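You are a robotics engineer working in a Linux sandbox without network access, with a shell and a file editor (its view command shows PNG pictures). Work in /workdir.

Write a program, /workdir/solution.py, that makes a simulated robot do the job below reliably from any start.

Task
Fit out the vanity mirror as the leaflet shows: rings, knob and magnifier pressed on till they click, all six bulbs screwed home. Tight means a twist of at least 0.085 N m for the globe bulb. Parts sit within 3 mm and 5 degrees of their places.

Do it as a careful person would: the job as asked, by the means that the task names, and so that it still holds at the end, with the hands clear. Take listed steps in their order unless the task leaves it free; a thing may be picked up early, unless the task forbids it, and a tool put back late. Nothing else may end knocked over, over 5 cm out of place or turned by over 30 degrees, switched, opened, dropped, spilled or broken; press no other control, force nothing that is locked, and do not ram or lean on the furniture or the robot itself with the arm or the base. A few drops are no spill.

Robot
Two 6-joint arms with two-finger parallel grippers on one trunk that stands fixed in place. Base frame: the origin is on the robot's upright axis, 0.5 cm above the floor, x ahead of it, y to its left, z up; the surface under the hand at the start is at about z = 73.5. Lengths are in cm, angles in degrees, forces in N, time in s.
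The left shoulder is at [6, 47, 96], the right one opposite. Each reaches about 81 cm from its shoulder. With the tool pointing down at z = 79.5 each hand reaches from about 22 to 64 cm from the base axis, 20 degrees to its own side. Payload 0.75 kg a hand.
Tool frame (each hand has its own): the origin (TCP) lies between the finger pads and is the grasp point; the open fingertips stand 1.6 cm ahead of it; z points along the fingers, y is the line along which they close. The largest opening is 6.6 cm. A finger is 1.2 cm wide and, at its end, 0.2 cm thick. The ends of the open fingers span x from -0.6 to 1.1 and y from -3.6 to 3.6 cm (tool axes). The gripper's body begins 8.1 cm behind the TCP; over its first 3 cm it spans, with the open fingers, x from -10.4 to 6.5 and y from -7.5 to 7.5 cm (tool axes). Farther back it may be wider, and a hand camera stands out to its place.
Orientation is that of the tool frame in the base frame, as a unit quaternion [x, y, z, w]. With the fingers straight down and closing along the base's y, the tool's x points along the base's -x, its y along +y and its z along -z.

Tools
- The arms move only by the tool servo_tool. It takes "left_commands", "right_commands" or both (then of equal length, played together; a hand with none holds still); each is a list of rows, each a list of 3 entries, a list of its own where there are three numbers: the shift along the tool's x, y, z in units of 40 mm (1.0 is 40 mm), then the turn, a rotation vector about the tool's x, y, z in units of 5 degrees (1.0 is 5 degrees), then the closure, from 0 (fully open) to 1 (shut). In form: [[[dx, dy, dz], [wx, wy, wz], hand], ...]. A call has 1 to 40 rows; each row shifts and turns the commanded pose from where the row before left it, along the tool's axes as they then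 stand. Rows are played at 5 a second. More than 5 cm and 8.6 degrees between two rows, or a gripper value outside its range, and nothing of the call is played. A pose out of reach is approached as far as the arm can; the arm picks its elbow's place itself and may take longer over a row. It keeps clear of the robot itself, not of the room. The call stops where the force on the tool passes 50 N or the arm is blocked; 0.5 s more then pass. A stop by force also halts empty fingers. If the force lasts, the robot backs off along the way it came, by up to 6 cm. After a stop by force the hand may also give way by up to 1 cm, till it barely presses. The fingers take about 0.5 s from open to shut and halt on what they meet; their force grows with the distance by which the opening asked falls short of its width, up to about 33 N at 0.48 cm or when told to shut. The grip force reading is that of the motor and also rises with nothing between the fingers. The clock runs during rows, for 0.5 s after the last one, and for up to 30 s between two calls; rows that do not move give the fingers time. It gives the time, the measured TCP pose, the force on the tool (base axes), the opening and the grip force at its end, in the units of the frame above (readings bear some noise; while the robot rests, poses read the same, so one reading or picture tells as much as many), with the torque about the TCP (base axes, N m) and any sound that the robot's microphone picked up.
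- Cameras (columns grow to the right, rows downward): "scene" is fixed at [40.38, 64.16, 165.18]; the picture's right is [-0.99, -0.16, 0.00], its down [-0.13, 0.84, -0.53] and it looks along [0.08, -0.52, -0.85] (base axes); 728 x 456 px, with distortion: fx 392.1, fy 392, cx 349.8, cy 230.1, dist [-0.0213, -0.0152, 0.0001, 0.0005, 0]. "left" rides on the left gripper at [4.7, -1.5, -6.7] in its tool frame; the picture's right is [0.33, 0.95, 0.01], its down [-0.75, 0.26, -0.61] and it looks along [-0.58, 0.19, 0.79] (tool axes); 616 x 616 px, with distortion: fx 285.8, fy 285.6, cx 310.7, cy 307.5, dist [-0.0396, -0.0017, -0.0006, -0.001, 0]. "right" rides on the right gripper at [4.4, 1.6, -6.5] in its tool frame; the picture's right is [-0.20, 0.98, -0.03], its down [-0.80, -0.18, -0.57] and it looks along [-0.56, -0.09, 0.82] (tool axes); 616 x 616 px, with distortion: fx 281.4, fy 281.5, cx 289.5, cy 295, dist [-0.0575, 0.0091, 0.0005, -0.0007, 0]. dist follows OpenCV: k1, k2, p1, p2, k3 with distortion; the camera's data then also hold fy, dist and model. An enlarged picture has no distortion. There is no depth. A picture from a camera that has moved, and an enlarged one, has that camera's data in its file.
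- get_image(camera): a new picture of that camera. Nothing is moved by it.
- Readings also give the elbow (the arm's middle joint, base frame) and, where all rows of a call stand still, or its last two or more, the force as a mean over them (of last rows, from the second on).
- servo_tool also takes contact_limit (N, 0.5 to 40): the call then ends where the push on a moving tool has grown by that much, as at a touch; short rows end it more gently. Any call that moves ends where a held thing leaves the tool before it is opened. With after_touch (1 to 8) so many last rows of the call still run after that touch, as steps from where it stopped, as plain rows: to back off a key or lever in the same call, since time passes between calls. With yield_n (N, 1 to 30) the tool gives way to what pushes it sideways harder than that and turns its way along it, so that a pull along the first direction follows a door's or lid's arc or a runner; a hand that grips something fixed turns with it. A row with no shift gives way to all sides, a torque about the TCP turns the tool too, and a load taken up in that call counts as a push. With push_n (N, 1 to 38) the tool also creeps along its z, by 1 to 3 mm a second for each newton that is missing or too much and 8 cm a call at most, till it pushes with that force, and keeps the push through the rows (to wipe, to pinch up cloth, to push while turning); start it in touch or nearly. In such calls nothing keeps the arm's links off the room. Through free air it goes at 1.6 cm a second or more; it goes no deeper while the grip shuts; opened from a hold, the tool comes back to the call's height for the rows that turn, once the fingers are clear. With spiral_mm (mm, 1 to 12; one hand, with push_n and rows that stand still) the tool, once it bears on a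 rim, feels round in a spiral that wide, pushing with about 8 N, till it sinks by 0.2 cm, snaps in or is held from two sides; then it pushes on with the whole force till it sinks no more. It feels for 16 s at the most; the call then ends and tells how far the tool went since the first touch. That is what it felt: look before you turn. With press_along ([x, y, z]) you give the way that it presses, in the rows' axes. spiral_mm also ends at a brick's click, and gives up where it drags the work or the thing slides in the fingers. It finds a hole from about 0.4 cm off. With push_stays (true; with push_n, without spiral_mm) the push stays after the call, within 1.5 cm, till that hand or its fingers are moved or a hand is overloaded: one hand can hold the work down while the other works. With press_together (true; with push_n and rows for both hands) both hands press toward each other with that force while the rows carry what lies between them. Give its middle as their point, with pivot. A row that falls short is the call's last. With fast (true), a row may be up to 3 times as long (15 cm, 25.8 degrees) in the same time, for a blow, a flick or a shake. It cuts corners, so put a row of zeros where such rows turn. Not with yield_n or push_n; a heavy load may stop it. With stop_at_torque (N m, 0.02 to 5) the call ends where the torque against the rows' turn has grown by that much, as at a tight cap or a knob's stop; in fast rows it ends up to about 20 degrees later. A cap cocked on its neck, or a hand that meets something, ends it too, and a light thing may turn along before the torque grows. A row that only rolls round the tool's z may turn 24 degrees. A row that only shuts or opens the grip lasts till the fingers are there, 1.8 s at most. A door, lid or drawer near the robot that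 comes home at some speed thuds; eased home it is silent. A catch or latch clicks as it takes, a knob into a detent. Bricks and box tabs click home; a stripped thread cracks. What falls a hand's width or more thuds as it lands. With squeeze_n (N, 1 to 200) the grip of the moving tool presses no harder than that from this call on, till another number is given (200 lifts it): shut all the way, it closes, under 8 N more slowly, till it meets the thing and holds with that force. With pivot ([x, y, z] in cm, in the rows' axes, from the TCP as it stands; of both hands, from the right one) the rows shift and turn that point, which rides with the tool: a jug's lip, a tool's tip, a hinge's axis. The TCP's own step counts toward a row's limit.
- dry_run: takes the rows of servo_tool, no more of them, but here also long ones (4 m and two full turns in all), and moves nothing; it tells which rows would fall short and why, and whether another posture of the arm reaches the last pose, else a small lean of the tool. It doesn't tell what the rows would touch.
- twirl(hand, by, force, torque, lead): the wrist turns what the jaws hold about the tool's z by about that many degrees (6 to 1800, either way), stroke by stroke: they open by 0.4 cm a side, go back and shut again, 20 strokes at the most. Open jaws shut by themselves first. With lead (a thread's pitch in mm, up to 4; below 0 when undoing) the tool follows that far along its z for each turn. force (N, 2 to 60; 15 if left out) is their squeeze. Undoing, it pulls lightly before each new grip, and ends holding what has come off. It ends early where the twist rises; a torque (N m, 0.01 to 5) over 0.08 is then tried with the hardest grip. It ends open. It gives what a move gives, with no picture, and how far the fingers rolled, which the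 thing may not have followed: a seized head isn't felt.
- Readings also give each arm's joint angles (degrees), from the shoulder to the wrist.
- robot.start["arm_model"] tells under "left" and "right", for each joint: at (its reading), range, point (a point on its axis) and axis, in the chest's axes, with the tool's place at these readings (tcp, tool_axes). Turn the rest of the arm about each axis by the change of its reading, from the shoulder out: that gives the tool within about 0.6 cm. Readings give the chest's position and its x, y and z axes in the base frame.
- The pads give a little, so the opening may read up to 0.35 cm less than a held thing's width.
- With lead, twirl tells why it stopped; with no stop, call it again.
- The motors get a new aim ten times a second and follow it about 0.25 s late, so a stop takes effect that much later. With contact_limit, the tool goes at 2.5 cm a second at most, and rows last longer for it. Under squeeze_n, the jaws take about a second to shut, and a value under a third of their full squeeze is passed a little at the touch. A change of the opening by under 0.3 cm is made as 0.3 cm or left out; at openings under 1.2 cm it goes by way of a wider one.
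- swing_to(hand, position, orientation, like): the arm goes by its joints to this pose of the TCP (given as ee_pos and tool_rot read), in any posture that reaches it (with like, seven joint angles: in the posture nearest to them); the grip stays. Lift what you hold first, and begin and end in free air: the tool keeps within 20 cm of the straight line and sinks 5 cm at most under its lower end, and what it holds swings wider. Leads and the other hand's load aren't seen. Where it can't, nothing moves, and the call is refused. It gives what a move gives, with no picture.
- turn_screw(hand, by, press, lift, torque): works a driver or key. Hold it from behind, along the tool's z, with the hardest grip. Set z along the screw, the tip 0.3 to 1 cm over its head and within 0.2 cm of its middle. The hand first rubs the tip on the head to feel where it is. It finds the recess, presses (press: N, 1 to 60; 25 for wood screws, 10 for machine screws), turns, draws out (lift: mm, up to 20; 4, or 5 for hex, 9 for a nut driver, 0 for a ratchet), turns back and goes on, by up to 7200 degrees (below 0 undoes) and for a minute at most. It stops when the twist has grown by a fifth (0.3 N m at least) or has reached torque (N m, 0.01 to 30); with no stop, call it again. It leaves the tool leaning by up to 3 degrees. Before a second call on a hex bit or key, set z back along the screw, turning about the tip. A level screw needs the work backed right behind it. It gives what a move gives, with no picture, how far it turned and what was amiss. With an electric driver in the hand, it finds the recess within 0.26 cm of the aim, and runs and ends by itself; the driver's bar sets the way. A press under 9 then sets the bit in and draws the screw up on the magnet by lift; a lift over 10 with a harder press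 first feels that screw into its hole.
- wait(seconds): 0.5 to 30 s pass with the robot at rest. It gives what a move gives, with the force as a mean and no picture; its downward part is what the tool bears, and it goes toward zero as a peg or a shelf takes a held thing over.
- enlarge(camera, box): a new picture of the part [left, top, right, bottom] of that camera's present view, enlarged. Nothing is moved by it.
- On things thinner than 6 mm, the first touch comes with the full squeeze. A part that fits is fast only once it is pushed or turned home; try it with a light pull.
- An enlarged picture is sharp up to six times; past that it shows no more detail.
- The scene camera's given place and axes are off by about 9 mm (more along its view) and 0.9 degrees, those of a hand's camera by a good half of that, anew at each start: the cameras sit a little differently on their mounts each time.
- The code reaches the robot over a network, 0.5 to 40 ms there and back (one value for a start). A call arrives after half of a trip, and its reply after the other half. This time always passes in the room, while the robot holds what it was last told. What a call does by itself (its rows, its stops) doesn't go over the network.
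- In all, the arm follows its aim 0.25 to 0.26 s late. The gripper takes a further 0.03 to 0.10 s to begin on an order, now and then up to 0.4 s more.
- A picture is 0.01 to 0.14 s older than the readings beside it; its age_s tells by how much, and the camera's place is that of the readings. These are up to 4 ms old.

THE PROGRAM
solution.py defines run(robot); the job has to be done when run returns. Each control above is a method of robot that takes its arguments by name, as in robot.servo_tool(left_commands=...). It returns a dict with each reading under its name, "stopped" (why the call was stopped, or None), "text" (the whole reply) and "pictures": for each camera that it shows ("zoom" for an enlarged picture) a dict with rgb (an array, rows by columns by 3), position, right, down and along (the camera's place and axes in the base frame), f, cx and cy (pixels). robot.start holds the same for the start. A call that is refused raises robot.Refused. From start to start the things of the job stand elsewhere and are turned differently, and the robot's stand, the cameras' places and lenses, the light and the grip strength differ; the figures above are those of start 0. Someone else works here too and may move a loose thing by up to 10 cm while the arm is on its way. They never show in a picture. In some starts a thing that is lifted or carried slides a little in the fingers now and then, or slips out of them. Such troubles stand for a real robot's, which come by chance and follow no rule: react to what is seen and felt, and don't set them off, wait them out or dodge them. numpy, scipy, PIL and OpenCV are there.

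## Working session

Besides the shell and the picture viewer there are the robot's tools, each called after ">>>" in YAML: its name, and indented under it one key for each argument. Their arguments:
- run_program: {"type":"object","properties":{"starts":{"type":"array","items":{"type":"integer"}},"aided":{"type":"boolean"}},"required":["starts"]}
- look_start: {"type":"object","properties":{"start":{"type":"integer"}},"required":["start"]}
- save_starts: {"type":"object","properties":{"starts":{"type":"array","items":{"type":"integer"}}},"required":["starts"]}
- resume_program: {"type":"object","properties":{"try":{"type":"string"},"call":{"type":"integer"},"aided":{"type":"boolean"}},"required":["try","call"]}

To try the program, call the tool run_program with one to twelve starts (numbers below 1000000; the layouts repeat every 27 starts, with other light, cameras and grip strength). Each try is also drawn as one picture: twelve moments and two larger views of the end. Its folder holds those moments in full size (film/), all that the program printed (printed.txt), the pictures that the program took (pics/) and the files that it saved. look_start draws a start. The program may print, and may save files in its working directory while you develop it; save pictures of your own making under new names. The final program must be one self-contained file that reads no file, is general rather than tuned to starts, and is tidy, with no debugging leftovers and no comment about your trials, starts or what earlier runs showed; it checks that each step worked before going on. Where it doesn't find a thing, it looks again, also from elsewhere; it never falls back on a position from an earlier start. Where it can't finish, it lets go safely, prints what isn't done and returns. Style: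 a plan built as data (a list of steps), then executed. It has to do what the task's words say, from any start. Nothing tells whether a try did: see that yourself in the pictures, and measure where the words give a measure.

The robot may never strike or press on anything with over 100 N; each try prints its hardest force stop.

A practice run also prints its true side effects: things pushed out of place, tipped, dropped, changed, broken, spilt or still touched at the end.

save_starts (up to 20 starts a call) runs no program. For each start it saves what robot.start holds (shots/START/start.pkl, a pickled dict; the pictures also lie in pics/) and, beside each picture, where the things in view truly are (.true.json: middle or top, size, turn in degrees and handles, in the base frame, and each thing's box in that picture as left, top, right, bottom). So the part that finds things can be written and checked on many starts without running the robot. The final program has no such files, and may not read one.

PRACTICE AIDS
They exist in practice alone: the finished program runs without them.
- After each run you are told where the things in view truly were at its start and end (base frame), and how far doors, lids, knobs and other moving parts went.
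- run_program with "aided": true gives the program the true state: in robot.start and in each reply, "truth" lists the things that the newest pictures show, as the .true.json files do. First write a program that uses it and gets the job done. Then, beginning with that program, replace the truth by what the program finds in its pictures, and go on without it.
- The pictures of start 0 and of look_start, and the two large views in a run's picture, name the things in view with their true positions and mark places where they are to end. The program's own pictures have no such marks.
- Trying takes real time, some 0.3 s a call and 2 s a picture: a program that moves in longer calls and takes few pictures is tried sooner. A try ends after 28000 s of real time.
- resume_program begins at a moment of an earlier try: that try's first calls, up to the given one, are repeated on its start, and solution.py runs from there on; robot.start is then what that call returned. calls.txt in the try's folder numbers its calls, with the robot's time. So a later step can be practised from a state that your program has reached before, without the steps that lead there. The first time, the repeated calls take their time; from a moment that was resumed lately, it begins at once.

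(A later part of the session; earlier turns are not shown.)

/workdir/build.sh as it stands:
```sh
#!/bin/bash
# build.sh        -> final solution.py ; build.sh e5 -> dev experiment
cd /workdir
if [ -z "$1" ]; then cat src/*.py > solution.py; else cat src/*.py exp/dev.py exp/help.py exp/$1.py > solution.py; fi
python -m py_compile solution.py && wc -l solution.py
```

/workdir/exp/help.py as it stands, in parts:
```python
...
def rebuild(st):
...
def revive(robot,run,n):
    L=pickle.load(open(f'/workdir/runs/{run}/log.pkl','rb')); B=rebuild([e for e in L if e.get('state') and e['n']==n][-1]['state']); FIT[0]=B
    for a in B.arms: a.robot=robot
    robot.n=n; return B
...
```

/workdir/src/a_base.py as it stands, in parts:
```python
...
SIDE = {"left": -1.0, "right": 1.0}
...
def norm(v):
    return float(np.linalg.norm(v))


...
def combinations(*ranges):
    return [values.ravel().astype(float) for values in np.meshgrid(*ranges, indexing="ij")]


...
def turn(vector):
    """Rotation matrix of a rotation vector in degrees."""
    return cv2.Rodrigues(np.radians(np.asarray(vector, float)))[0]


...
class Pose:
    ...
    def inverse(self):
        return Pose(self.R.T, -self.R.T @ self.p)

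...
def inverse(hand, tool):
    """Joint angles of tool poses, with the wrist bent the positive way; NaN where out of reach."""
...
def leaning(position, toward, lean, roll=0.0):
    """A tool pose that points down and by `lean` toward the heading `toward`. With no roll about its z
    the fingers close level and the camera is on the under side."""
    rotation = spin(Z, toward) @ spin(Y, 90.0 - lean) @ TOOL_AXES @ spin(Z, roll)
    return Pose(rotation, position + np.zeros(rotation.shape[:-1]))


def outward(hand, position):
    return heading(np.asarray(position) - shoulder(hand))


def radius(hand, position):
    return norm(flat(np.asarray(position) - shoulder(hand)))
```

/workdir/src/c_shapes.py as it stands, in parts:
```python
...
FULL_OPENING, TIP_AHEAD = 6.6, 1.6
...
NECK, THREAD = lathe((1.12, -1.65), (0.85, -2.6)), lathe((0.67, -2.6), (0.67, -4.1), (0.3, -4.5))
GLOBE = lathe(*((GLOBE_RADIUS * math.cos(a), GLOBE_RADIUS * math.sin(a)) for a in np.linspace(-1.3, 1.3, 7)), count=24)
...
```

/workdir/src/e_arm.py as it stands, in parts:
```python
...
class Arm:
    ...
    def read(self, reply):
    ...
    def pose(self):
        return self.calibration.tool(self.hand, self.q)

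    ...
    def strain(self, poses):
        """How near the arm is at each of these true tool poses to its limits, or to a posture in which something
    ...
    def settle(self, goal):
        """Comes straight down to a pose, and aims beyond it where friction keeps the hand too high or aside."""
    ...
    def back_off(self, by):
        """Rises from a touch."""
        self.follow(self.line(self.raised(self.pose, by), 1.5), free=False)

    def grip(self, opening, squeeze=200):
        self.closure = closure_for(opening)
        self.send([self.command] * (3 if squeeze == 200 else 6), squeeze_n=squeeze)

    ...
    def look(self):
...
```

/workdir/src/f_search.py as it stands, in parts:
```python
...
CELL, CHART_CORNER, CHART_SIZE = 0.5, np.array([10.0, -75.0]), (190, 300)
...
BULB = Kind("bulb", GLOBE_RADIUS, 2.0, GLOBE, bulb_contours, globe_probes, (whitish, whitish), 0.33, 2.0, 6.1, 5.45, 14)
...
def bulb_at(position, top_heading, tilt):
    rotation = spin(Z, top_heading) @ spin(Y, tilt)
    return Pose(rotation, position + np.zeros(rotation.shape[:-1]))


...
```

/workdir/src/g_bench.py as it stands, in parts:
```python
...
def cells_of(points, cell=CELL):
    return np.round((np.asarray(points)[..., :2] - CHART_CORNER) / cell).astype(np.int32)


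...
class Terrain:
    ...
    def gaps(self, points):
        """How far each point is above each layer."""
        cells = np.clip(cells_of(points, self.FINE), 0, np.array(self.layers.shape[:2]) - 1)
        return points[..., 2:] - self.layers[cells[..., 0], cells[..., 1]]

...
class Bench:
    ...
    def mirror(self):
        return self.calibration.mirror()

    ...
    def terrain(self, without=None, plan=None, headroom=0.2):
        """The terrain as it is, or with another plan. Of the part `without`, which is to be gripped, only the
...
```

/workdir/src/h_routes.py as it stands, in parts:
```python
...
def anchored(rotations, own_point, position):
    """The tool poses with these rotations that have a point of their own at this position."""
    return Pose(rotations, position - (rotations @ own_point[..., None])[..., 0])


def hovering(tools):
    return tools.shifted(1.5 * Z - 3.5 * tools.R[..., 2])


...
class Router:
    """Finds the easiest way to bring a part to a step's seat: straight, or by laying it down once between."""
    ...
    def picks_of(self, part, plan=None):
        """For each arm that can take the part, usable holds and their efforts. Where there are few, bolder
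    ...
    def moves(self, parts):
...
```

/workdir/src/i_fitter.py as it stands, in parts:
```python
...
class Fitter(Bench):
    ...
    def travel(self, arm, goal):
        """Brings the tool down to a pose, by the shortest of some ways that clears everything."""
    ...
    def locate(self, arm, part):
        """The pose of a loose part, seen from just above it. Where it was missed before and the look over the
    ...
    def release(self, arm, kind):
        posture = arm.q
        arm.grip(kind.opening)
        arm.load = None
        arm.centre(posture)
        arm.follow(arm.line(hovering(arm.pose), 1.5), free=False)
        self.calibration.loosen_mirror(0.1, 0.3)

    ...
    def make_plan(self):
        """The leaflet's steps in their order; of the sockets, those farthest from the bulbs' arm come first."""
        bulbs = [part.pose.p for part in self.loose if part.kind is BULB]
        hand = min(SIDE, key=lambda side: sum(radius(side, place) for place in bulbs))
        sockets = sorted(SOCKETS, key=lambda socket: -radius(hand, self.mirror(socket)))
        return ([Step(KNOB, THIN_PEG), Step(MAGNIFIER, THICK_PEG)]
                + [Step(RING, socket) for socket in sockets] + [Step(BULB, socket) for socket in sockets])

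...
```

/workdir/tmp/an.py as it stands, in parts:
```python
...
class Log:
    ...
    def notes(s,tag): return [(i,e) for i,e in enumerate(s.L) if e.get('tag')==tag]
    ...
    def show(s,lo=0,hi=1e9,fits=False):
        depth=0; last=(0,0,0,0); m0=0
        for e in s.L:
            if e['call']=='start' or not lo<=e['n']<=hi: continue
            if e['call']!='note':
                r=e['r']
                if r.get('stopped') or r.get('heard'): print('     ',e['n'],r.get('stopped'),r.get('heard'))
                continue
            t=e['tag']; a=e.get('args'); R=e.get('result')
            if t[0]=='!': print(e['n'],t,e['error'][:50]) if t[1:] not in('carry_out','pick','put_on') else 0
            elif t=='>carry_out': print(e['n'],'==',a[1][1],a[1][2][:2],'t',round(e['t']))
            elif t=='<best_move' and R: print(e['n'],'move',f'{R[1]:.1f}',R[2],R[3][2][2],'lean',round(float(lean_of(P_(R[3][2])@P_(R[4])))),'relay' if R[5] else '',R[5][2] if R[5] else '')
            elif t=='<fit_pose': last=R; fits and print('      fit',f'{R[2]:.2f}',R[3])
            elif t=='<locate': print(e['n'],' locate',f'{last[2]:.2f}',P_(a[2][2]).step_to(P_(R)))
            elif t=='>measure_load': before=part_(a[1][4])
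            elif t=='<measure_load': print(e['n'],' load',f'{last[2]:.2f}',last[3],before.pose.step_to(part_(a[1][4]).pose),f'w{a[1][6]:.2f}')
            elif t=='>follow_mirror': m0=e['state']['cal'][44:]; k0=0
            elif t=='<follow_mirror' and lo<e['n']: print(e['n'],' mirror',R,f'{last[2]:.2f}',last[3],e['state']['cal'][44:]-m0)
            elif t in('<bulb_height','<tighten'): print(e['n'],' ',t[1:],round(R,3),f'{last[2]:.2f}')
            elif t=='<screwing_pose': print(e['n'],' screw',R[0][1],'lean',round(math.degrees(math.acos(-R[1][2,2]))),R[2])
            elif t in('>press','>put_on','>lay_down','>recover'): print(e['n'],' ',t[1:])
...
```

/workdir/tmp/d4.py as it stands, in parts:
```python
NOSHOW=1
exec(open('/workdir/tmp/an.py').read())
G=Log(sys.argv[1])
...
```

```bash
cd /workdir && python tmp/an.py 061_start454 0 1060 | grep -E "==|move|!|locate|recover" | tail -42; echo; python tmp/an.py 061_start456 0 1200 | grep -E "==|move|!|locate|recover" | tail -40; cat src/c_shapes.py | sed -n 1,148p | grep -n -A32 "FULL_OPENING\b" | head -70
```

```text
234  locate 0.87 [0.28 0.06 0.   0.   0.   0.  ]
260 == ring [11.6  9. ] t 407
260 move 0.7 right [ 43.   -39.5   73.71] lean 0  
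265  locate 0.96 [ 0.08 -0.26  0.    0.    0.    0.  ]
308 == ring [-11.6  -8. ] t 474
308 move 4.5 right [ 44.   -31.5   73.71] lean 38  
313  locate 0.96 [-0.11  0.02 -0.04  0.    0.    0.  ]
344 == ring [11.6  0.5] t 535
344 move 0.9 right [ 32.   -32.5   73.71] lean 10  
353  locate 0.89 [ 0.31  0.11 -0.03  0.    0.    0.  ]
388 == ring [11.6 -8. ] t 602
388 move 4.3 right [ 66.   -16.    73.71] lean 30  
394  locate 0.98 [ 0.37 -0.31 -0.01  0.    0.    0.  ]
431 == bulb [-11.6   9. ] t 662
431 move 9.3 left [38.31 36.34 75.58] lean 10 relay [40.13 -2.81 78.31]
439  locate 0.97 [-0.01 -0.01 -0.   -1.47  1.3  -0.42]
451 move 3.6 right [40.11 -2.84 78.31] lean 38  
461  locate 0.97 [-0.1   0.03 -0.05 -1.02 -0.16 -0.64]
533 == bulb [-11.6   0.5] t 862
533 move 6.6 left [49.6  35.61 75.54] lean 30  
541  locate 0.99 [-0.01 -0.02  0.09  0.45 -0.99 -0.12]
654 == bulb [11.6  9. ] t 1096
654 move 9.7 left [65.32 32.96 75.57] lean 10 relay [39.97 -3.28 78.34]
662  locate 0.98 [-0.01 -0.01  0.09  1.25  0.44 -2.13]
675 move 3.8 right [39.91 -3.54 78.33] lean 30  
684  locate 0.98 [ 0.21 -0.15 -0.09  0.52 -0.12  1.01]
760 == bulb [-11.6  -8. ] t 1296
760 move 11.1 left [65.29 21.53 75.53] lean 20 relay [55.   48.   75.73]
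768  locate 0.95 [-0.05  0.05  0.13  1.07 -0.01  6.29]
782 move 3.7 left [55.07 47.83 75.73] lean 38  
788  locate 0.93 [-0.15 -0.17 -0.05  5.67 -1.86  0.26]
905 == bulb [11.6  0.5] t 1586
905 move 14.7 left [65.32  9.56 75.49] lean 38 relay [ 42.52 -12.82  78.34]
910  locate 0.83 [-0.06  0.11  0.14  0.71  0.26 -1.57]
923 move 5.5 right [ 42.8  -12.82  78.34] lean 38  
931  locate 0.98 [ 0.2  -0.18 -0.12  1.12 -0.17  0.96]
1002 == bulb [11.6 -8. ] t 1762
1002 !draw_near no bulb lies where it can be taken
1002   recover
1051 == bulb [11.6 -8. ] t 1820
1051 !draw_near no bulb lies where it can be taken
1051   recover

503 == bulb [11.6  9. ] t 782
503 move 25.1 left [42.16 14.44 76.5 ] lean 24 relay [44.53 -0.7  79.21]
508  locate 0.85 [-0.13 -0.07  0.02  1.4  -7.53 -0.55]
508 move 15.5 left [42.03 14.37 76.52] lean 10 relay [44.53 -0.7  79.21]
514  locate 0.94 [ 0.09  0.03  0.01 -2.67  8.6   2.97]
514 move 23.2 left [42.12 14.4  76.53] lean 24 relay [44.53 -0.7  79.21]
520  locate 0.88 [-0.08  0.   -0.06  2.49 -8.54 -2.63]
520 move 23.0 right [42.04 14.4  76.47] lean 36 relay [ 55.   -42.    76.61]
529  locate 0.95 [ 0.06 -0.02  0.02 -2.16  6.65  0.78]
529 move 23.1 left [42.1  14.38 76.49] lean 24 relay [44.53 -0.7  79.21]
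538  locate 0.96 [-0.04  0.   -0.02  0.9  -0.03  1.19]
551 move 3.5 right [44.42 -0.77 79.2 ] lean 38  
559  locate 0.92 [  -0.05    0.23   -0.13  -52.8    33.17 -113.57]
559 move 2.6 right [44.37 -0.54 79.08] lean 20  
565  locate 0.84 [  0.01   0.03   0.1   58.1  -26.55 126.24]
565 move 3.6 right [44.39 -0.52 79.18] lean 38  
571  locate 0.92 [ -0.01  -0.04  -0.07  -1.85  -4.19 -11.91]
571 move 3.2 right [44.38 -0.55 79.11] lean 38  
577  locate 0.90 [ 0.01 -0.   -0.01 -0.61  0.61 -0.13]
649 == bulb [11.6  0.5] t 1067
649 move 5.9 left [36.39 34.99 76.44] lean 30  
657  locate 0.99 [-0.   -0.05 -0.01  1.3  -0.86  0.96]
731 == bulb [11.6 -8. ] t 1226
731 move 4.8 left [45.18 37.2  76.48] lean 38  
739  locate 0.97 [-0.04 -0.01 -0.01  1.74 -5.48 -2.66]
832 == bulb [-11.6   9. ] t 1416
832 move 5.5 left [33.33 22.42 76.49] lean 30  
840  locate 0.98 [ 0.01 -0.    0.03 -3.66  4.56 -6.59]
954 == bulb [-11.6   0.5] t 1647
954 move 7.1 left [59.04 34.76 76.5 ] lean 30  
959  locate 0.99 [-0.    0.    0.    2.4  -5.98  1.97]
959 move 4.7 left [59.04 34.76 76.5 ] lean 20  
965  locate 0.95 [-0.    0.01 -0.   -0.4   0.1  -0.26]
1042 == bulb [-11.6  -8. ] t 1815
1042 move 10.7 left [63.23 18.67 76.46] lean 20 relay [55.   39.   76.59]
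1048  locate 0.91 [-0.02 -0.02  0.03  1.24  0.06 -1.  ]
1061 move 3.9 left [55.04 38.97 76.59] lean 30  
1067  locate 0.97 [ 0.23 -0.08 -0.12  2.03  0.1   0.04]
1067 move 4.3 left [55.27 38.9  76.47] lean 30  
1073  locate 0.99 [-0.03 -0.03  0.02 -1.27  1.6  -0.42]
5:FULL_OPENING, TIP_AHEAD = 6.6, 1.6
6-
7-# The mirror's frame lies in the middle of its top face; the pegs are on the side of negative y.
8-PLATE_HALF, PLATE_HEIGHT, PLATE_ROUNDING = (15.0, 13.5), 2.6, 0.4
9-SOCKETS = [np.array([x, y, 0.0]) for x in (-11.6, 11.6) for y in (-8.0, 0.5, 9.0)]
10-SOCKET_RADIUS, SOCKET_HEIGHT = 1.0, 1.6
11-THICK_PEG, THIN_PEG, PEG_HEIGHT = np.array([-3.5, -10.0, 0.0]), np.array([4.0, -10.0, 0.0]), 1.0
12-SOCKET_BODY = lathe((SOCKET_RADIUS, 0.0), (SOCKET_RADIUS, SOCKET_HEIGHT))
13-PLATE_TOP = np.transpose(combinations((-PLATE_HALF[0], PLATE_HALF[0]), (-PLATE_HALF[1], PLATE_HALF[1]), (0.0,)))
14-GLASS_CORNERS = np.array([[-8.3, -6.4, 0.0], [8.3, -6.4, 0.0], [8.3, 12.2, 0.0], [-8.3, 12.2, 0.0]])
15-
16-
17-def finger_corners(sign, opening):
18-    """The two corners of a fingertip, and the way their edges run for each cm toward the wrist."""
19-    face = sign * opening / 2.0
20-    near, far = np.array([0.945, face + sign * 0.02, TIP_AHEAD]), np.array([-0.095, face, TIP_AHEAD])
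21-    return near, far, np.array([0.192, sign * 0.46, -1.0]), np.array([-0.341, sign * 0.09, -1.0])
22-
23-
24-def open_fingers(view, tool):
25-    contours = []
26-    for sign in (-1.0, 1.0):
27:        near, far, near_edge, far_edge = finger_corners(sign, FULL_OPENING)
28-        inside = np.array([0.0, sign * 3.9, 0.5])
29-        for points in (segment(near + 0.35 * near_edge, near + 2.6 * near_edge, 14),
30-                       segment(far + 0.35 * far_edge, far + 3.1 * far_edge, 14),
31-                       segment(0.65 * near + 0.35 * far, 0.12 * near + 0.88 * far, 6)):
32-            contours += curve(view, tool, points, points - inside, GREY)
33-    return contours
34-
35-
36-def cover_fingers(view, tool, opening):
37-    for sign in (-1.0, 1.0):
38-        near, far, near_edge, far_edge = finger_corners(sign, opening)
39-        back = np.linspace(0.0, 9.0, 10)[:, None]
40-        view.cover(tool(np.r_[near + back * near_edge, far + back * far_edge]))
41-        knuckle = [[x, near[1] + sign * y, z] for x, y, z in
42-                   ((1.8, 0.3, -2.0), (1.9, 2.6, -2.0), (1.0, 4.2, -2.2), (2.4, 0.3, -6.0), (2.4, 4.0, -6.0),
43-                    (-2.5, 4.5, -6.0), (-2.5, 0.8, -6.0))]
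44-        view.cover(tool(knuckle))
45-
46-
47-def plate_contours(view, pose):
48-    """The plate's rounded rim and the edges of its glass."""
49-    eye = pose.inverse()(view.pose.p)
50-    contours = []
51-    for axis, other in ((0, 1), (1, 0)):
52-        for sign in (-1.0, 1.0):
53-            outward, along = sign * np.eye(3)[axis], np.eye(3)[other]
54-            facing = eye @ outward > PLATE_HALF[axis]
55-            height = 0.6 - PLATE_HEIGHT if facing else -PLATE_ROUNDING
56-            core = outward * (PLATE_HALF[axis] - PLATE_ROUNDING) + Z * height
57-            grazing = unit(np.cross(along, eye - core))
58-            grazing *= np.sign(grazing @ outward)
59-            reach = along * (PLATE_HALF[other] - 1.0)
```

```bash
cd /workdir && cat > tmp/w1.py <<'E'
NOSHOW=1
exec(open('/workdir/tmp/an.py').read())
G=Log(sys.argv[1]); at=np.array([float(sys.argv[2]),float(sys.argv[3])])
for i,e in G.notes('>carry_out'):
    B=rebuild(e['state']); st=[s for s in B.plan if s.kind is BULB and not s.done][0]
    ps=[p for p in B.loose if p.kind is BULB and norm(p.pose.p[:2]-at)<3]
    if not ps: continue
    p=ps[0]; R=Router(B,st); fin=[replace(s,placed=True,done=True) for s in B.plan]
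    f=lambda ks:[(a.hand,len(c),round(c.min(),1)) for a,_,h,c in ks]
    print(e['n'],e['args'][1][1],p.pose.p,p.pose.R[:,2],B.mirror.p,'now',f(R.picks_of(p)),'fin',f(R.picks_of(p,fin)),[round(radius(h,p.pose.p),1) for h in SIDE], min([m.cost for m in R.moves([p])] or [0]) if e['args'][1][1]!='ring' else '',B.leaflet.p)
    if e['n']>1010: break
E
python tmp/w1.py 061_start454 64 -5; python tmp/w1.py 061_start456 42 14; sed -n 59,148p src/c_shapes.py | grep -n -B1 -A14 "def finger_points"; python tmp/an.py 061_start456 0 505 | grep -E "==|move|!|locate|recover" | tail -12
```

```text
58 knob [64.01 -3.88 75.48] [-0.37  0.91  0.21] [43.67 -4.2  76.3 ] now [('right', 3, np.float64(17.3))] fin [] [77.2, 72.3] 28.0129989277342 [70.5 -8.  73.7]
94 magnifier [64.01 -3.88 75.48] [-0.37  0.91  0.21] [43.68 -4.21 76.31] now [('right', 3, np.float64(17.2))] fin [] [77.2, 72.3] 27.949163424509123 [70.5 -8.  73.7]
133 ring [64.01 -3.88 75.48] [-0.37  0.91  0.21] [43.68 -4.29 76.31] now [('right', 3, np.float64(17.2))] fin [] [77.2, 72.3]  [70.5 -8.  73.7]
170 ring [64.01 -3.88 75.48] [-0.37  0.91  0.21] [43.65 -4.27 76.33] now [('right', 1, np.float64(19.2))] fin [] [77.2, 72.3]  [70.5 -8.  73.7]
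229 ring [64.05 -3.91 75.47] [-0.37  0.91  0.21] [43.65 -4.31 76.31] now [] fin [] [77.2, 72.3]  [70.5  -8.   73.71]
260 ring [64.05 -3.91 75.47] [-0.37  0.91  0.21] [43.62 -4.3  76.28] now [] fin [] [77.2, 72.3]  [70.5  -8.   73.71]
308 ring [64.05 -3.91 75.47] [-0.37  0.91  0.21] [43.64 -4.29 76.3 ] now [] fin [] [77.2, 72.3]  [70.5  -8.   73.71]
344 ring [64.05 -3.91 75.47] [-0.37  0.91  0.21] [43.64 -4.27 76.3 ] now [] fin [] [77.2, 72.3]  [70.5  -8.   73.71]
388 ring [64.05 -3.91 75.47] [-0.37  0.91  0.21] [43.65 -4.31 76.31] now [] fin [] [77.2, 72.3]  [70.5  -8.   73.71]
431 bulb [64.05 -3.91 75.47] [-0.37  0.91  0.21] [43.64 -4.29 76.31] now [] fin [] [77.2, 72.3] 0 [70.5  -8.   73.71]
533 bulb [64.05 -3.91 75.47] [-0.37  0.91  0.21] [43.52 -4.61 76.32] now [] fin [] [77.2, 72.3] 0 [70.5  -8.   73.71]
654 bulb [64.05 -3.91 75.47] [-0.37  0.91  0.21] [43.4  -4.94 76.34] now [] fin [] [77.2, 72.3] 0 [70.5  -8.   73.71]
760 bulb [64.05 -3.91 75.47] [-0.37  0.91  0.21] [43.14 -5.14 76.33] now [] fin [] [77.2, 72.3] 0 [70.5  -8.   73.71]
905 bulb [64.05 -3.91 75.47] [-0.37  0.91  0.21] [42.95 -5.33 76.34] now [] fin [] [77.2, 72.3] 0 [70.5  -8.   73.71]
1002 bulb [64.05 -3.91 75.47] [-0.37  0.91  0.21] [42.72 -5.51 76.33] now [] fin [] [77.2, 72.3] 0 [70.5  -8.   73.71]
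1051 bulb [63.97 -3.88 75.54] [-0.37  0.91  0.21] [42.72 -5.53 76.33] now [] fin [] [77.1, 72.2] 0 [70.5  -8.   73.73]
58 knob [42.07 14.42 76.42] [0.97 0.14 0.21] [45.73 -4.27 77.13] now [('left', 2, np.float64(13.6)), ('left', 26, np.float64(15.6)), ('right', 1, np.float64(12.5)), ('right', 5, np.float64(11.9)), ('right', 8, np.float64(14.4)), ('right', 10, np.float64(16.4))] fin [('left', 16, np.float64(15.6))] [48.6, 71.2] 22.29819297188958 [69.5  -4.   74.53]
94 magnifier [42.07 14.42 76.42] [0.97 0.14 0.21] [45.75 -4.25 77.16] now [('left', 2, np.float64(13.6)), ('left', 25, np.float64(15.6)), ('right', 1, np.float64(12.4)), ('right', 5, np.float64(11.9)), ('right', 8, np.float64(14.4)), ('right', 10, np.float64(16.4))] fin [('left', 16, np.float64(15.6))] [48.6, 71.2] 22.304509790783968 [69.5  -4.   74.53]
130 ring [42.07 14.42 76.42] [0.97 0.14 0.21] [45.74 -4.28 77.16] now [('left', 2, np.float64(13.6)), ('left', 25, np.float64(15.6)), ('right', 1, np.float64(12.3)), ('right', 5, np.float64(11.9)), ('right', 8, np.float64(14.4)), ('right', 10, np.float64(16.4))] fin [('left', 16, np.float64(15.6))] [48.6, 71.2]  [69.5  -4.   74.53]
187 ring [42.05 14.44 76.47] [0.97 0.14 0.21] [45.73 -4.26 77.16] now [('left', 2, np.float64(13.6)), ('left', 27, np.float64(15.6)), ('right', 2, np.float64(9.9)), ('right', 4, np.float64(11.9)), ('right', 9, np.float64(14.4)), ('right', 11, np.float64(16.4))] fin [('left', 17, np.float64(15.6))] [48.6, 71.2]  [69.5  -4.   74.56]
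234 ring [42.05 14.44 76.47] [0.97 0.14 0.21] [45.71 -4.25 77.17] now [('left', 2, np.float64(13.6)), ('left', 27, np.float64(15.6)), ('right', 2, np.float64(9.9)), ('right', 4, np.float64(11.9)), ('right', 9, np.float64(14.4)), ('right', 11, np.float64(16.4))] fin [('left', 17, np.float64(15.6))] [48.6, 71.2]  [69.5  -4.   74.56]
267 ring [42.05 14.44 76.47] [0.97 0.14 0.21] [45.71 -4.25 77.16] now [('left', 2, np.float64(13.6)), ('left', 27, np.float64(15.6)), ('right', 2, np.float64(9.9)), ('right', 4, np.float64(11.9)), ('right', 9, np.float64(14.4)), ('right', 11, np.float64(16.4))] fin [('left', 17, np.float64(15.6))] [48.6, 71.2]  [69.5  -4.   74.56]
303 ring [42.05 14.44 76.47] [0.97 0.14 0.21] [45.73 -4.27 77.16] now [('left', 2, np.float64(13.6)), ('left', 27, np.float64(15.6)), ('right', 2, np.float64(9.9)), ('right', 4, np.float64(11.9)), ('right', 9, np.float64(14.4)), ('right', 11, np.float64(16.4))] fin [('left', 17, np.float64(15.6))] [48.6, 71.2]  [69.5  -4.   74.56]
344 ring [42.05 14.44 76.47] [0.97 0.14 0.21] [45.73 -4.29 77.17] now [('left', 2, np.float64(13.6)), ('left', 27, np.float64(15.6)), ('right', 2, np.float64(9.9)), ('right', 4, np.float64(11.9)), ('right', 9, np.float64(14.4)), ('right', 11, np.float64(16.4))] fin [('left', 17, np.float64(15.6))] [48.6, 71.2]  [69.5  -4.   74.56]
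386 ring [42.05 14.44 76.47] [0.97 0.14 0.21] [45.74 -4.35 77.16] now [('left', 2, np.float64(13.6)), ('left', 27, np.float64(15.6)), ('right', 2, np.float64(9.9)), ('right', 3, np.float64(11.9)), ('right', 9, np.float64(14.4)), ('right', 10, np.float64(16.4))] fin [('left', 17, np.float64(15.6))] [48.6, 71.2]  [69.5  -4.   74.56]
441 bulb [42.05 14.44 76.47] [0.97 0.14 0.21] [45.65 -4.33 77.17] now [('left', 2, np.float64(13.6)), ('left', 27, np.float64(15.6)), ('right', 2, np.float64(13.2)), ('right', 4, np.float64(15.7)), ('right', 8, np.float64(16.4))] fin [('left', 17, np.float64(15.6))] [48.6, 71.2] 23.130301724827245 [69.5  -4.   74.56]
503 bulb [42.16 14.44 76.5 ] [0.97 0.14 0.21] [45.69 -4.33 77.21] now [('left', 21, np.float64(15.6)), ('right', 2, np.float64(16.4)), ('right', 2, np.float64(16.4))] fin [('left', 12, np.float64(15.6))] [48.7, 71.3] 25.128225460810647 [69.   -4.5  74.61]
70-
71:def finger_points(opening):
72-    """Points on the fingers' outside."""
73-    return np.array([[x, sign * (opening / 2.0 + y), TIP_AHEAD - back]
74-                     for back in (0.0, 0.8, 1.7, 2.8, 4.2, 5.8, 7.5) for sign in (-1.0, 1.0)
75-                     for x in (max(-0.1 - 0.34 * back, -2.5), 0.95 + 0.19 * back)
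76-                     for y in (0.0, min(0.2 + 0.46 * back, 3.6))])
77-
78-
79-def box_points(*spans):
80-    """Points on the outside of a box, about 2.5 cm apart."""
81-    points = np.transpose(combinations(*(np.linspace(low, high, round((high - low) / 2.5) + 1) for low, high in spans)))
82-    return points[np.any((points == points.min(0)) | (points == points.max(0)), axis=1)]
83-
84-
85-# The gripper's rail, its bracket, its linkage, the camera and the wrist.
344 == ring [-11.6   0.5] t 539
344 move 3.4 right [ 51.   -31.5   74.56] lean 30  
352  locate 0.94 [-0.05 -0.25  0.    0.    0.    0.  ]
386 == ring [-11.6  -8. ] t 612
386 move 1.7 right [ 55.   -40.5   74.56] lean 20  
395  locate 0.93 [ 0.23 -0.3  -0.02  0.    0.    0.  ]
441 == bulb [11.6  9. ] t 695
441 move 23.1 left [42.05 14.44 76.47] lean 24 relay [44.5  -0.7  79.17]
449  locate 0.94 [-0.   -0.06  0.03 -0.93  0.63  2.21]
453   recover
503 == bulb [11.6  9. ] t 782
503 move 25.1 left [42.16 14.44 76.5 ] lean 24 relay [44.53 -0.7  79.21]
```

```bash
cd /workdir && cat tmp/cl.py; python tmp/cl.py 061_start456 447 455; python tmp/cl.py 061_start456 537 546; sed -n 85,148p src/c_shapes.py; cat tmp/pk.py; grep -n -A16 "def lay_down" src/i_fitter.py; grep -n -A8 "^def leaning" src/a_base.py
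```

```text
NOSHOW=1
exec(open('/workdir/tmp/an.py').read())
# calls: cl.py RUN lo hi
G=Log(sys.argv[1]); lo,hi=map(int,sys.argv[2:4])
for n in range(lo,hi+1):
    e=G.calls[n]; r=e['r']; kw=e['kw']
    if e['call'] in('get_image','enlarge'):
        m=[t for t in r.get('truth') or [] if t['name']=='vanity mirror']; print(n,'pic',m and (m[0]['centre'],m[0]['yaw'])); continue
    h=kw.get('hand') or ('left' if 'left_commands' in kw else 'right'); rows=kw.get(h+'_commands',[])
    st=next(x['state'] for x in G.L[::-1] if x.get('state') and x['n']<=n); B=G.bench(st); a=[x for x in B.arms if x.hand==h][0]; a.read(r); P=a.pose
    print(n,e['call'][:5],h[0],len(rows),f"roll {5*sum(x[1][2] for x in rows):.0f}",'at',B.mirror.inverse()(P.p),'F',a.force.round(),f'Tz {-a.torque@P.R[:,2]:.2f} w {a.opening:.2f} g {r[h+"_grip_force"]:.0f}',r.get('heard') or '',(r.get('stopped') or '')[:60])
447 swing l 0 roll 0 at [-17.26  -7.62   5.18] F [-2.  3.  0.] Tz 0.06 w 6.60 g 0  
448 servo l 4 roll -1 at [-17.4   -7.49   4.63] F [-4.  3.  2.] Tz -0.00 w 6.60 g 0  
449 pic ([45.7, -4.5, 76.8], -96.0)
450 servo l 3 roll 0 at [-17.33  -7.32   4.68] F [-0.  0.  2.] Tz 0.04 w 5.20 g 0  
451 servo l 8 roll -2 at [-17.95  -6.13  -0.14] F [-2.  2.  2.] Tz -0.01 w 5.20 g 0  
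452 servo l 6 roll 0 at [-17.91  -6.05  -0.08] F [-3.  4.  2.] Tz 0.05 w 4.38 g 12  
453 servo l 3 roll 0 at [-18.    -5.99  -0.05] F [ 2. -2.  0.] Tz 0.03 w 5.17 g 0  
454 servo l 3 roll 0 at [-17.98  -6.1   -0.08] F [-1.  1. -0.] Tz -0.02 w 6.58 g 0  
455 servo l 6 roll -1 at [-18.05  -6.23   5.1 ] F [ 1. -0. -5.] Tz 0.03 w 6.58 g 0  
537 servo l 4 roll -0 at [-18.16  -7.17   4.93] F [-3.  3.  2.] Tz 0.02 w 6.58 g 0  
538 pic ([45.7, -4.5, 76.8], -96.0)
539 servo l 3 roll 0 at [-18.13  -7.16   4.91] F [-3.  3.  2.] Tz 0.01 w 5.17 g 0  
540 servo l 8 roll -1 at [-18.59  -5.86   0.19] F [-3.  3.  4.] Tz 0.03 w 5.17 g 0  
541 servo l 6 roll 0 at [-18.63  -5.66   0.23] F [-2.  3.  4.] Tz 0.01 w 3.92 g 12  
542 servo l 7 roll -1 at [-18.66  -5.72   6.04] F [-0.  1. -4.] Tz -0.02 w 3.92 g 13  
543 pic ([45.7, -4.5, 76.8], -96.0)
544 servo l 5 roll -0 at [-18.78  -5.85   9.2 ] F [-0.  0. -4.] Tz -0.03 w 3.92 g 12  
545 servo l 17 roll 67 at [-4.08 -1.48  8.97] F [-5.  7. -0.] Tz -0.05 w 3.92 g 12  
546 swing l 0 roll 0 at [-4.08 -1.48  8.97] F [-6.  6.  0.] Tz -0.01 w 3.92 g 12  


def knob_contours(view, pose):
    return outline(view, pose, KNOB_BODY, GREEN) + rim(view, pose, 1.15, 1.8, ANY_CHANGE, 0.2, facing=0.3)


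def magnifier_contours(view, pose):
    wall = [c.only(c.points[:, 2] < 1.3) for c in outline(view, pose, MAGNIFIER_BODY, GREEN)]
    top = [c.only(c.points[:, 2] >= 1.3) for c in outline(view, pose, MAGNIFIER_BODY, ANY_CHANGE, 0.5)]
    return wall + top + rim(view, pose, 2.46, 1.5, ANY_CHANGE)


# A bulb's frame lies in the middle of its globe, with the thread along negative z.
GLOBE_RADIUS = 1.99
NECK, THREAD = lathe((1.12, -1.65), (0.85, -2.6)), lathe((0.67, -2.6), (0.67, -4.1), (0.3, -4.5))
GLOBE = lathe(*((GLOBE_RADIUS * math.cos(a), GLOBE_RADIUS * math.sin(a)) for a in np.linspace(-1.3, 1.3, 7)), count=24)


def globe_contours(view, pose, channel=ANY_CHANGE):
    eye = pose.inverse()(view.pose.p)
    share = min(GLOBE_RADIUS / norm(eye), 0.9)
    points = GLOBE_RADIUS * circle(math.sqrt(1.0 - share ** 2), share, 48) @ turn_between(Z, eye).T
    points = np.r_[points[-1:], points, points[:1]]
    return [c.only(c.points[:, 2] > -1.45) for c in curve(view, pose, points, points, channel)]


def base_contours(view, pose):
    """The outlines of a bulb's neck and thread, where the bulb itself doesn't hide them."""
    eye = pose.inverse()(view.pose.p)

    def beside_globe(points):
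        rays = points - eye
        return np.linalg.norm(np.cross(rays, eye), axis=1) > (GLOBE_RADIUS + 0.1) * np.linalg.norm(rays, axis=1)

    contours = [c.only(beside_globe(c.points) & (c.points[:, 2] < -1.7) & (np.maximum(c.points[:, 2], eye[2]) > -2.59))
                for c in outline(view, pose, NECK, ANY_CHANGE)]
    return contours + [c.only(beside_globe(c.points) & (c.points[:, 2] < -3.0))
                       for c in outline(view, pose, THREAD, ANY_CHANGE, 0.3)]


def bulb_contours(view, pose):
    return globe_contours(view, pose) + base_contours(view, pose)


def finger_points(opening):
    """Points on the fingers' outside."""
    return np.array([[x, sign * (opening / 2.0 + y), TIP_AHEAD - back]
                     for back in (0.0, 0.8, 1.7, 2.8, 4.2, 5.8, 7.5) for sign in (-1.0, 1.0)
                     for x in (max(-0.1 - 0.34 * back, -2.5), 0.95 + 0.19 * back)
                     for y in (0.0, min(0.2 + 0.46 * back, 3.6))])


def box_points(*spans):
    """Points on the outside of a box, about 2.5 cm apart."""
    points = np.transpose(combinations(*(np.linspace(low, high, round((high - low) / 2.5) + 1) for low, high in spans)))
    return points[np.any((points == points.min(0)) | (points == points.max(0)), axis=1)]


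# The gripper's rail, its bracket, its linkage, the camera and the wrist.
GRIPPER_BODY = np.concatenate([box_points((-2.8, 2.8), (-7.8, 7.8), (-9.5, -6.8)),
                               box_points((-10.7, -5.0), (-3.4, 3.4), (-12.5, -7.8)),
                               box_points((4.5, 6.8), (-6.0, 6.0), (-11.0, -7.8)),
                               box_points((3.6, 5.8), (-2.6, 2.6), (-7.8, -6.0)),
                               np.transpose(combinations((-3.8, 0.0, 3.8), (-3.8, 0.0, 3.8), (-15.0, -19.0, -23.5)))])
NOSHOW=1
exec(open('/workdir/tmp/an.py').read())
rows=[]
for d in sorted(sum((glob.glob(f'/workdir/runs/{r}_*') for r in sys.argv[1:]),[])):
    try: G=Log(d)
    except Exception as e: continue
    for i,e in G.notes('<locate'):
        seg=[]
        for x in G.L[i:]:
            if x.get('tag') in('<pick','!pick'): break
            seg.append(x)
        shut=next((x for x in seg if x['call']=='servo_tool' and list(x['kw'].values())[0][-1][2]==1.0),None)
        if not shut: continue
        ln=[x for x in seg if x.get('tag')=='>line'][0]; fo=[x for x in seg if x.get('tag')=='<follow' and x['n']<shut['n']][-1]
        B=G.bench(e['state']); t=fo['args'][0]; P=B.calibration.tool(t[1],t[2]); goal=P_(ln['args'][1]); off=P.p-goal.p
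        rows.append((e['args'][2][1]=='bulb',t[1]=='left',radius(t[1],P.p),*off,norm(off[:2])))
        if abs(off[2])>.45 or norm(off[:2])>.45: print(d[-12:],fo['n'],e['args'][2][1][:4],t[1][0],round(radius(t[1],P.p)),off,(t[3]-t[2])[1:3],(t[2]-B.calibration.joints(t[1],goal))[1:3],t[11][1:3],shut['r'][t[1]+'_grip_width'])
R=np.array(rows)
for b in(0,1):
    for l in(0,1):
        m=(R[:,0]==b)&(R[:,1]==l); print(b,l,m.sum(),np.percentile(R[m,5],[1,10,50,90,99]),np.percentile(R[m,6],[50,90,99]))
176:    def lay_down(self, arm, pose):
177-        kind, goal, height = arm.load.kind, pose @ arm.load.pose.inverse(), pose.p[2] - self.support_under(pose.p)
178-        self.travel(arm, arm.raised(goal, 4.0))
179-        view = arm.look()
180-        if self.faces_mirror(view):
181-            self.follow_mirror(view, arm.carried())
182-        self.measure_load(arm, view)
183-        rotation = turn_between(goal.R @ arm.load.pose.R[:, 2], pose.R[:, 2]) @ goal.R
184-        place = np.r_[pose.p[:2], self.support_under(pose.p) + height]
185-        arm.settle(anchored(rotation, arm.load.pose.p, place - 0.1 * Z))
186-        self.loose.append(Part(kind, Pose(pose.R, np.r_[arm.carried().pose.p[:2], place[2]])))
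187-        self.release(arm, kind)
188-
189-    def release(self, arm, kind):
190-        posture = arm.q
191-        arm.grip(kind.opening)
192-        arm.load = None
157:def leaning(position, toward, lean, roll=0.0):
158-    """A tool pose that points down and by `lean` toward the heading `toward`. With no roll about its z
159-    the fingers close level and the camera is on the under side."""
160-    rotation = spin(Z, toward) @ spin(Y, 90.0 - lean) @ TOOL_AXES @ spin(Z, roll)
161-    return Pose(rotation, position + np.zeros(rotation.shape[:-1]))
162-
163-
164-def outward(hand, position):
165-    return heading(np.asarray(position) - shoulder(hand))
```

```bash
cd /workdir && cat > exp/e35.py <<'E'
def main(robot):
    B=revive(robot,'061_start454',58); B.plan=B.make_plan(); arm=[a for a in B.arms if a.hand=='left'][0]
    for at,lean,hs in (((49.6,35.6),0,(0,.3,.6,.9,1.2)),((65.3,21.5),35,(0,.3,.6,.9))):
      part=min((p for p in B.loose if p.kind is BULB),key=lambda p:norm(p.pose.p[:2]-at))
      for h in hs:
        for sq in (14,6):
          try:
            def goal():
                tw=outward('left',part.pose.p)+np.arange(-40,41,10.); tw,ro=combinations(tw,[0] if lean else range(-90,91,15))
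                T=leaning(part.pose.p,tw,lean+0*tw,ro); T=anchored(T.R,np.array([.42,0,1.6+h]),part.pose.p); c=arm.strain(T)+3*np.abs(T.R[:,:,1]@part.pose.R[:,2]); return T[c.argmin()]
            arm.grip(FULL_OPENING); B.travel(arm,hovering(goal())); part.pose=B.locate(arm,part); g=goal()
            arm.grip(5.2); arm.settle(g); o=arm.pose.inverse()(part.pose.p); arm.grip(0,sq); w=arm.opening
            arm.back_off(2.); w2=arm.opening; robot.wait(seconds=3); arm.look(); t=min((t for t in robot.truth if t['name']=='globe bulb'),key=lambda t:norm(t['centre']-part.pose.p))
            print(lean,h,sq,'globe in tool',o,'w',w,w2,'z',t['centre'][2],'tilt',t['tilt'],arm.stopped)
            arm.settle(g); B.release(arm,BULB)
          except Trouble as e: print(e)
E
./build.sh e35
```

```text
2242 solution.py
```

>>> resume_program:
  try: "061_start454"
  call: 58
  aided: true

```text
start 454: the program ran to its end; ended at 494 s after 262 calls; force stops 0; side effects: none; picture: runs/062_start454/film.png
truly, at the start (base frame, cm): vanity mirror middle [43.3, -4.1, 75.7], turned -179.0 degrees; trim ring middle [48.5, -21.4, 74.3], turned 25.0 degrees; trim ring middle [35.5, -44.3, 74.3], turned -169.0 degrees; trim ring middle [66.1, -16.2, 74.3], turned -170.0 degrees; trim ring middle [58.5, -39.7, 74.3], turned 5.0 degrees; trim ring middle [43.6, -31.4, 74.3], turned -151.0 degrees; trim ring middle [32.1, -32.4, 74.3], turned 69.0 degrees; globe bulb middle [64.1, 34.0, 75.2], turned 40.0 degrees; globe bulb middle [64.3, 22.8, 75.2], turned 24.0 degrees; globe bulb middle [50.2, 36.3, 75.2], turned -62.0 degrees; globe bulb middle [36.9, 35.6, 75.2], turned 130.0 degrees; globe bulb middle [64.0, -5.0, 75.2], turned -162.0 degrees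; globe bulb middle [63.7, 10.1, 75.2], turned 73.0 degrees; dimmer knob middle [39.5, -24.8, 74.5], turned 47.0 degrees; magnifying mirror middle [54.9, -29.5, 74.4], turned -165.0 degrees; bulb rack middle [46.0, 24.2, 74.7], turned -89.0 degrees
truly, at the end (base frame, cm): vanity mirror middle [43.3, -4.1, 75.7], turned -179.0 degrees; trim ring middle [48.5, -21.4, 74.3], turned 25.0 degrees; trim ring middle [35.5, -44.3, 74.3], turned -169.0 degrees; trim ring middle [66.1, -16.2, 74.3], turned -170.0 degrees; trim ring middle [58.5, -39.7, 74.3], turned 5.0 degrees; trim ring middle [43.6, -31.4, 74.3], turned -151.0 degrees; trim ring middle [32.1, -32.4, 74.3], turned 69.0 degrees; globe bulb middle [64.1, 34.0, 75.2], turned 40.0 degrees; globe bulb middle [64.0, 22.7, 75.2], turned 25.0 degrees; globe bulb middle [50.7, 38.4, 75.1], turned 52.0 degrees; globe bulb middle [36.9, 35.6, 75.2], turned 130.0 degrees; globe bulb middle [64.0, -5.0, 75.2], turned -162.0 degrees; globe bulb middle [63.7, 10.1, 75.2], turned 73.0 degrees; dimmer knob middle [39.5, -24.8, 74.5], turned 47.0 degrees; magnifying mirror middle [54.9, -29.5, 74.4], turned -165.0 degrees; bulb rack middle [46.0, 24.2, 74.7], turned -89.0 degrees
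0 0 14 globe in tool [0.52 0.06 1.74] w 3.81 3.81 z 76.8 tilt 79 None
0 0 6 globe in tool [0.47 0.04 1.67] w 3.87 3.87 z 76.9 tilt 79 None
0 0.3 14 globe in tool [0.42 0.06 1.9 ] w 3.58 3.58 z 76.9 tilt 79 None
0 0.3 6 globe in tool [ 0.41 -0.09  1.87] w 3.65 3.65 z 76.8 tilt 72 None
0 0.6 14 globe in tool [ 0.61 -0.07  2.37] w 3.39 3.39 z 76.7 tilt 74 None
0 0.6 6 globe in tool [ 0.51 -0.01  2.3 ] w 3.46 3.46 z 76.9 tilt 79 None
0 0.9 14 globe in tool [0.68 0.08 2.63] w 3.17 3.17 z 77.0 tilt 80 None
0 0.9 6 globe in tool [0.52 0.14 2.68] w 3.26 3.26 z 77.0 tilt 79 None
0 1.2 14 globe in tool [ 0.42 -0.23  2.8 ] w 2.46 0.0 z 75.2 tilt 80 None
0 1.2 6 globe in tool [0.62 0.13 3.  ] w 2.66 1.25 z 75.1 tilt 72 None
35 0 14 globe in tool [0.15 0.07 1.51] w 3.84 3.84 z 76.4 tilt 80 None
35 0 6 globe in tool [0.06 0.06 1.48] w 3.87 3.87 z 76.3 tilt 80 None
35 0.3 14 globe in tool [ 0.2  -0.03  1.76] w 3.65 3.65 z 76.8 tilt 80 None
35 0.3 6 globe in tool [ 0.11 -0.01  1.79] w 3.71 3.71 z 76.6 tilt 80 None
35 0.6 14 globe in tool [0.12 0.02 2.13] w 3.46 3.46 z 76.7 tilt 80 None
35 0.6 6 globe in tool [0.08 0.14 2.05] w 3.49 3.49 z 76.9 tilt 80 None
35 0.9 14 globe in tool [0.13 0.11 2.41] w 3.26 3.26 z 77.0 tilt 79 None
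35 0.9 6 globe in tool [0.12 0.07 2.35] w 3.33 3.33 z 76.9 tilt 79 None
calls 320 pics 36 t 494 cpu 6
```

```bash
cd /workdir && grep -n -A32 "^class Pose" src/a_base.py && grep -n -A4 "^def lathe" src/*.py && cat > tmp/w2.py <<'E'
NOSHOW=1
exec(open('/workdir/tmp/an.py').read())
# Monte Carlo: bulbs at random free places near their start; how many have no hold / a dear one
rng=np.random.default_rng(1); tot=[]; t0=time.time()
for d in sorted(glob.glob('runs/04[67]_*'))+['runs/048_start375','runs/048_start376','runs/048_start377']:
    G=Log(d); es=[e for i,e in G.notes('>carry_out')]; e=[e for e in es if e['args'][1][1]=='bulb'][:1]
    if not e: continue
    B=rebuild(e[0]['state']); st=[s for s in B.plan if s.kind is BULB][0]; bulbs=[p for p in B.loose if p.kind is BULB]; fin=[replace(s,placed=True,done=True) for s in B.plan[:-1]]
    def cost(p,plan=None): return min([c.min() for *_,c in Router(B,st).picks_of(p,plan)] or [99])
    own=[(cost(p),cost(p,fin)) for p in bulbs]; res=[]
    for k in range(18):
        p=bulbs[k%len(bulbs)]; old=p.pose; B.loose.remove(p); T=B.terrain(); B.loose.append(p)
        for _ in range(50):
            q=np.r_[old.p[:2],B.table+2]+rng.uniform(4,10)*turn(Z*rng.uniform(0,360))[:,0]; P=bulb_at(q,rng.uniform(0,360),78.)
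            pts=P(np.r_[GLOBE,NECK,THREAD]); c=cells_of(pts).clip(0,np.array(CHART_SIZE)-1)
            if (T.gaps(pts*[1,1,0]+Z*(B.table+.1))[:,1]>0).all() and B.on_table[c[:,0],c[:,1]].all() and min(radius(h,q) for h in SIDE)<75: p.pose=P; res.append((cost(p),cost(p,fin),min(radius(h,q) for h in SIDE))); break
        p.pose=old
    own=np.array(own); res=np.array(res); tot.append(res); print(int(d[-3:])%27,'own',own.max(0).round(1),'moved none',(res[:,:2]>90).sum(0),res[res[:,1]>90,2].round(),flush=True)
tot=np.concatenate(tot); print(len(tot),(tot[:,:2]>90).sum(0),(tot[:,:2]>14).sum(0),time.time()-t0)
E
timeout 560 python tmp/w2.py
```

```text
79:class Pose:
80-    """A rotation and a position, or equally shaped arrays of them."""
81-    R: np.ndarray
82-    p: np.ndarray
83-
84-    def __matmul__(self, other):
85-        return Pose(self.R @ other.R, (self.R @ other.p[..., None])[..., 0] + self.p)
86-
87-    def __call__(self, points):
88-        points = np.asarray(points, float)
89-        return points @ self.R.swapaxes(-1, -2) + (self.p if points.ndim == 1 else self.p[..., None, :])
90-
91-    def __getitem__(self, index):
92-        return Pose(self.R[index], self.p[index])
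93-
94-    def inverse(self):
95-        return Pose(self.R.T, -self.R.T @ self.p)
96-
97-    def shifted(self, by):
98-        return Pose(self.R, self.p + by)
99-
100-    def nudged(self, step):
101-        """Shifted by step[:3] and turned about its own origin by step[3:]."""
102-        return Pose(turn(step[3:]) @ self.R, self.p + step[:3])
103-
104-    def step_to(self, other):
105-        return np.r_[other.p - self.p, turn_of(other.R @ self.R.T)]
106-
107-
108-def upright(position, yaw=0.0):
109-    rotation = spin(Z, yaw)
110-    return Pose(rotation, position + np.zeros(rotation.shape[:-1]))
111-
src/b_vision.py:82:def lathe(*profile, count=48):
src/b_vision.py-83-    return np.concatenate([circle(radius, height, count) for radius, height in profile])
src/b_vision.py-84-
src/b_vision.py-85-
src/b_vision.py-86-def segment(start, end, count):
0 own [4.1 4.1] moved none [1 1] [75.]
1 own [7.1 7.1] moved none [0 0] []
2 own [2.1 2.1] moved none [0 0] []
3 own [13.9 13.9] moved none [1 1] [74.]
4 own [11.8 99. ] moved none [0 1] [72.]
5 own [4.7 4.7] moved none [0 0] []
6 own [2. 2.] moved none [0 0] []
7 own [0.8 0.8] moved none [0 0] []
8 own [6.2 6.2] moved none [0 0] []
9 own [0.8 0.8] moved none [0 0] []
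10 own [6. 6.] moved none [0 0] []
11 own [15.2 15.2] moved none [0 0] []
12 own [6.1 6.1] moved none [0 0] []
13 own [6. 6.] moved none [0 0] []
14 own [9.1 9.1] moved none [0 0] []
15 own [5.9 5.9] moved none [0 0] []
16 own [3.8 4. ] moved none [0 0] []
17 own [6. 6.] moved none [0 0] []
18 own [5.1 5.1] moved none [0 0] []
19 own [5.4 9.7] moved none [1 2] [72. 72.]
20 own [1.5 1.5] moved none [0 0] []
21 own [6.1 6.1] moved none [0 0] []
22 own [13.4 99. ] moved none [3 3] [74. 74. 74.]
23 own [2.1 2.1] moved none [0 0] []
24 own [6.1 6.4] moved none [0 0] []
25 own [3.8 3.8] moved none [0 0] []
26 own [3.2 3.2] moved none [0 1] [72.]
473 [6 9] [10 14] 96.76464343070984
```

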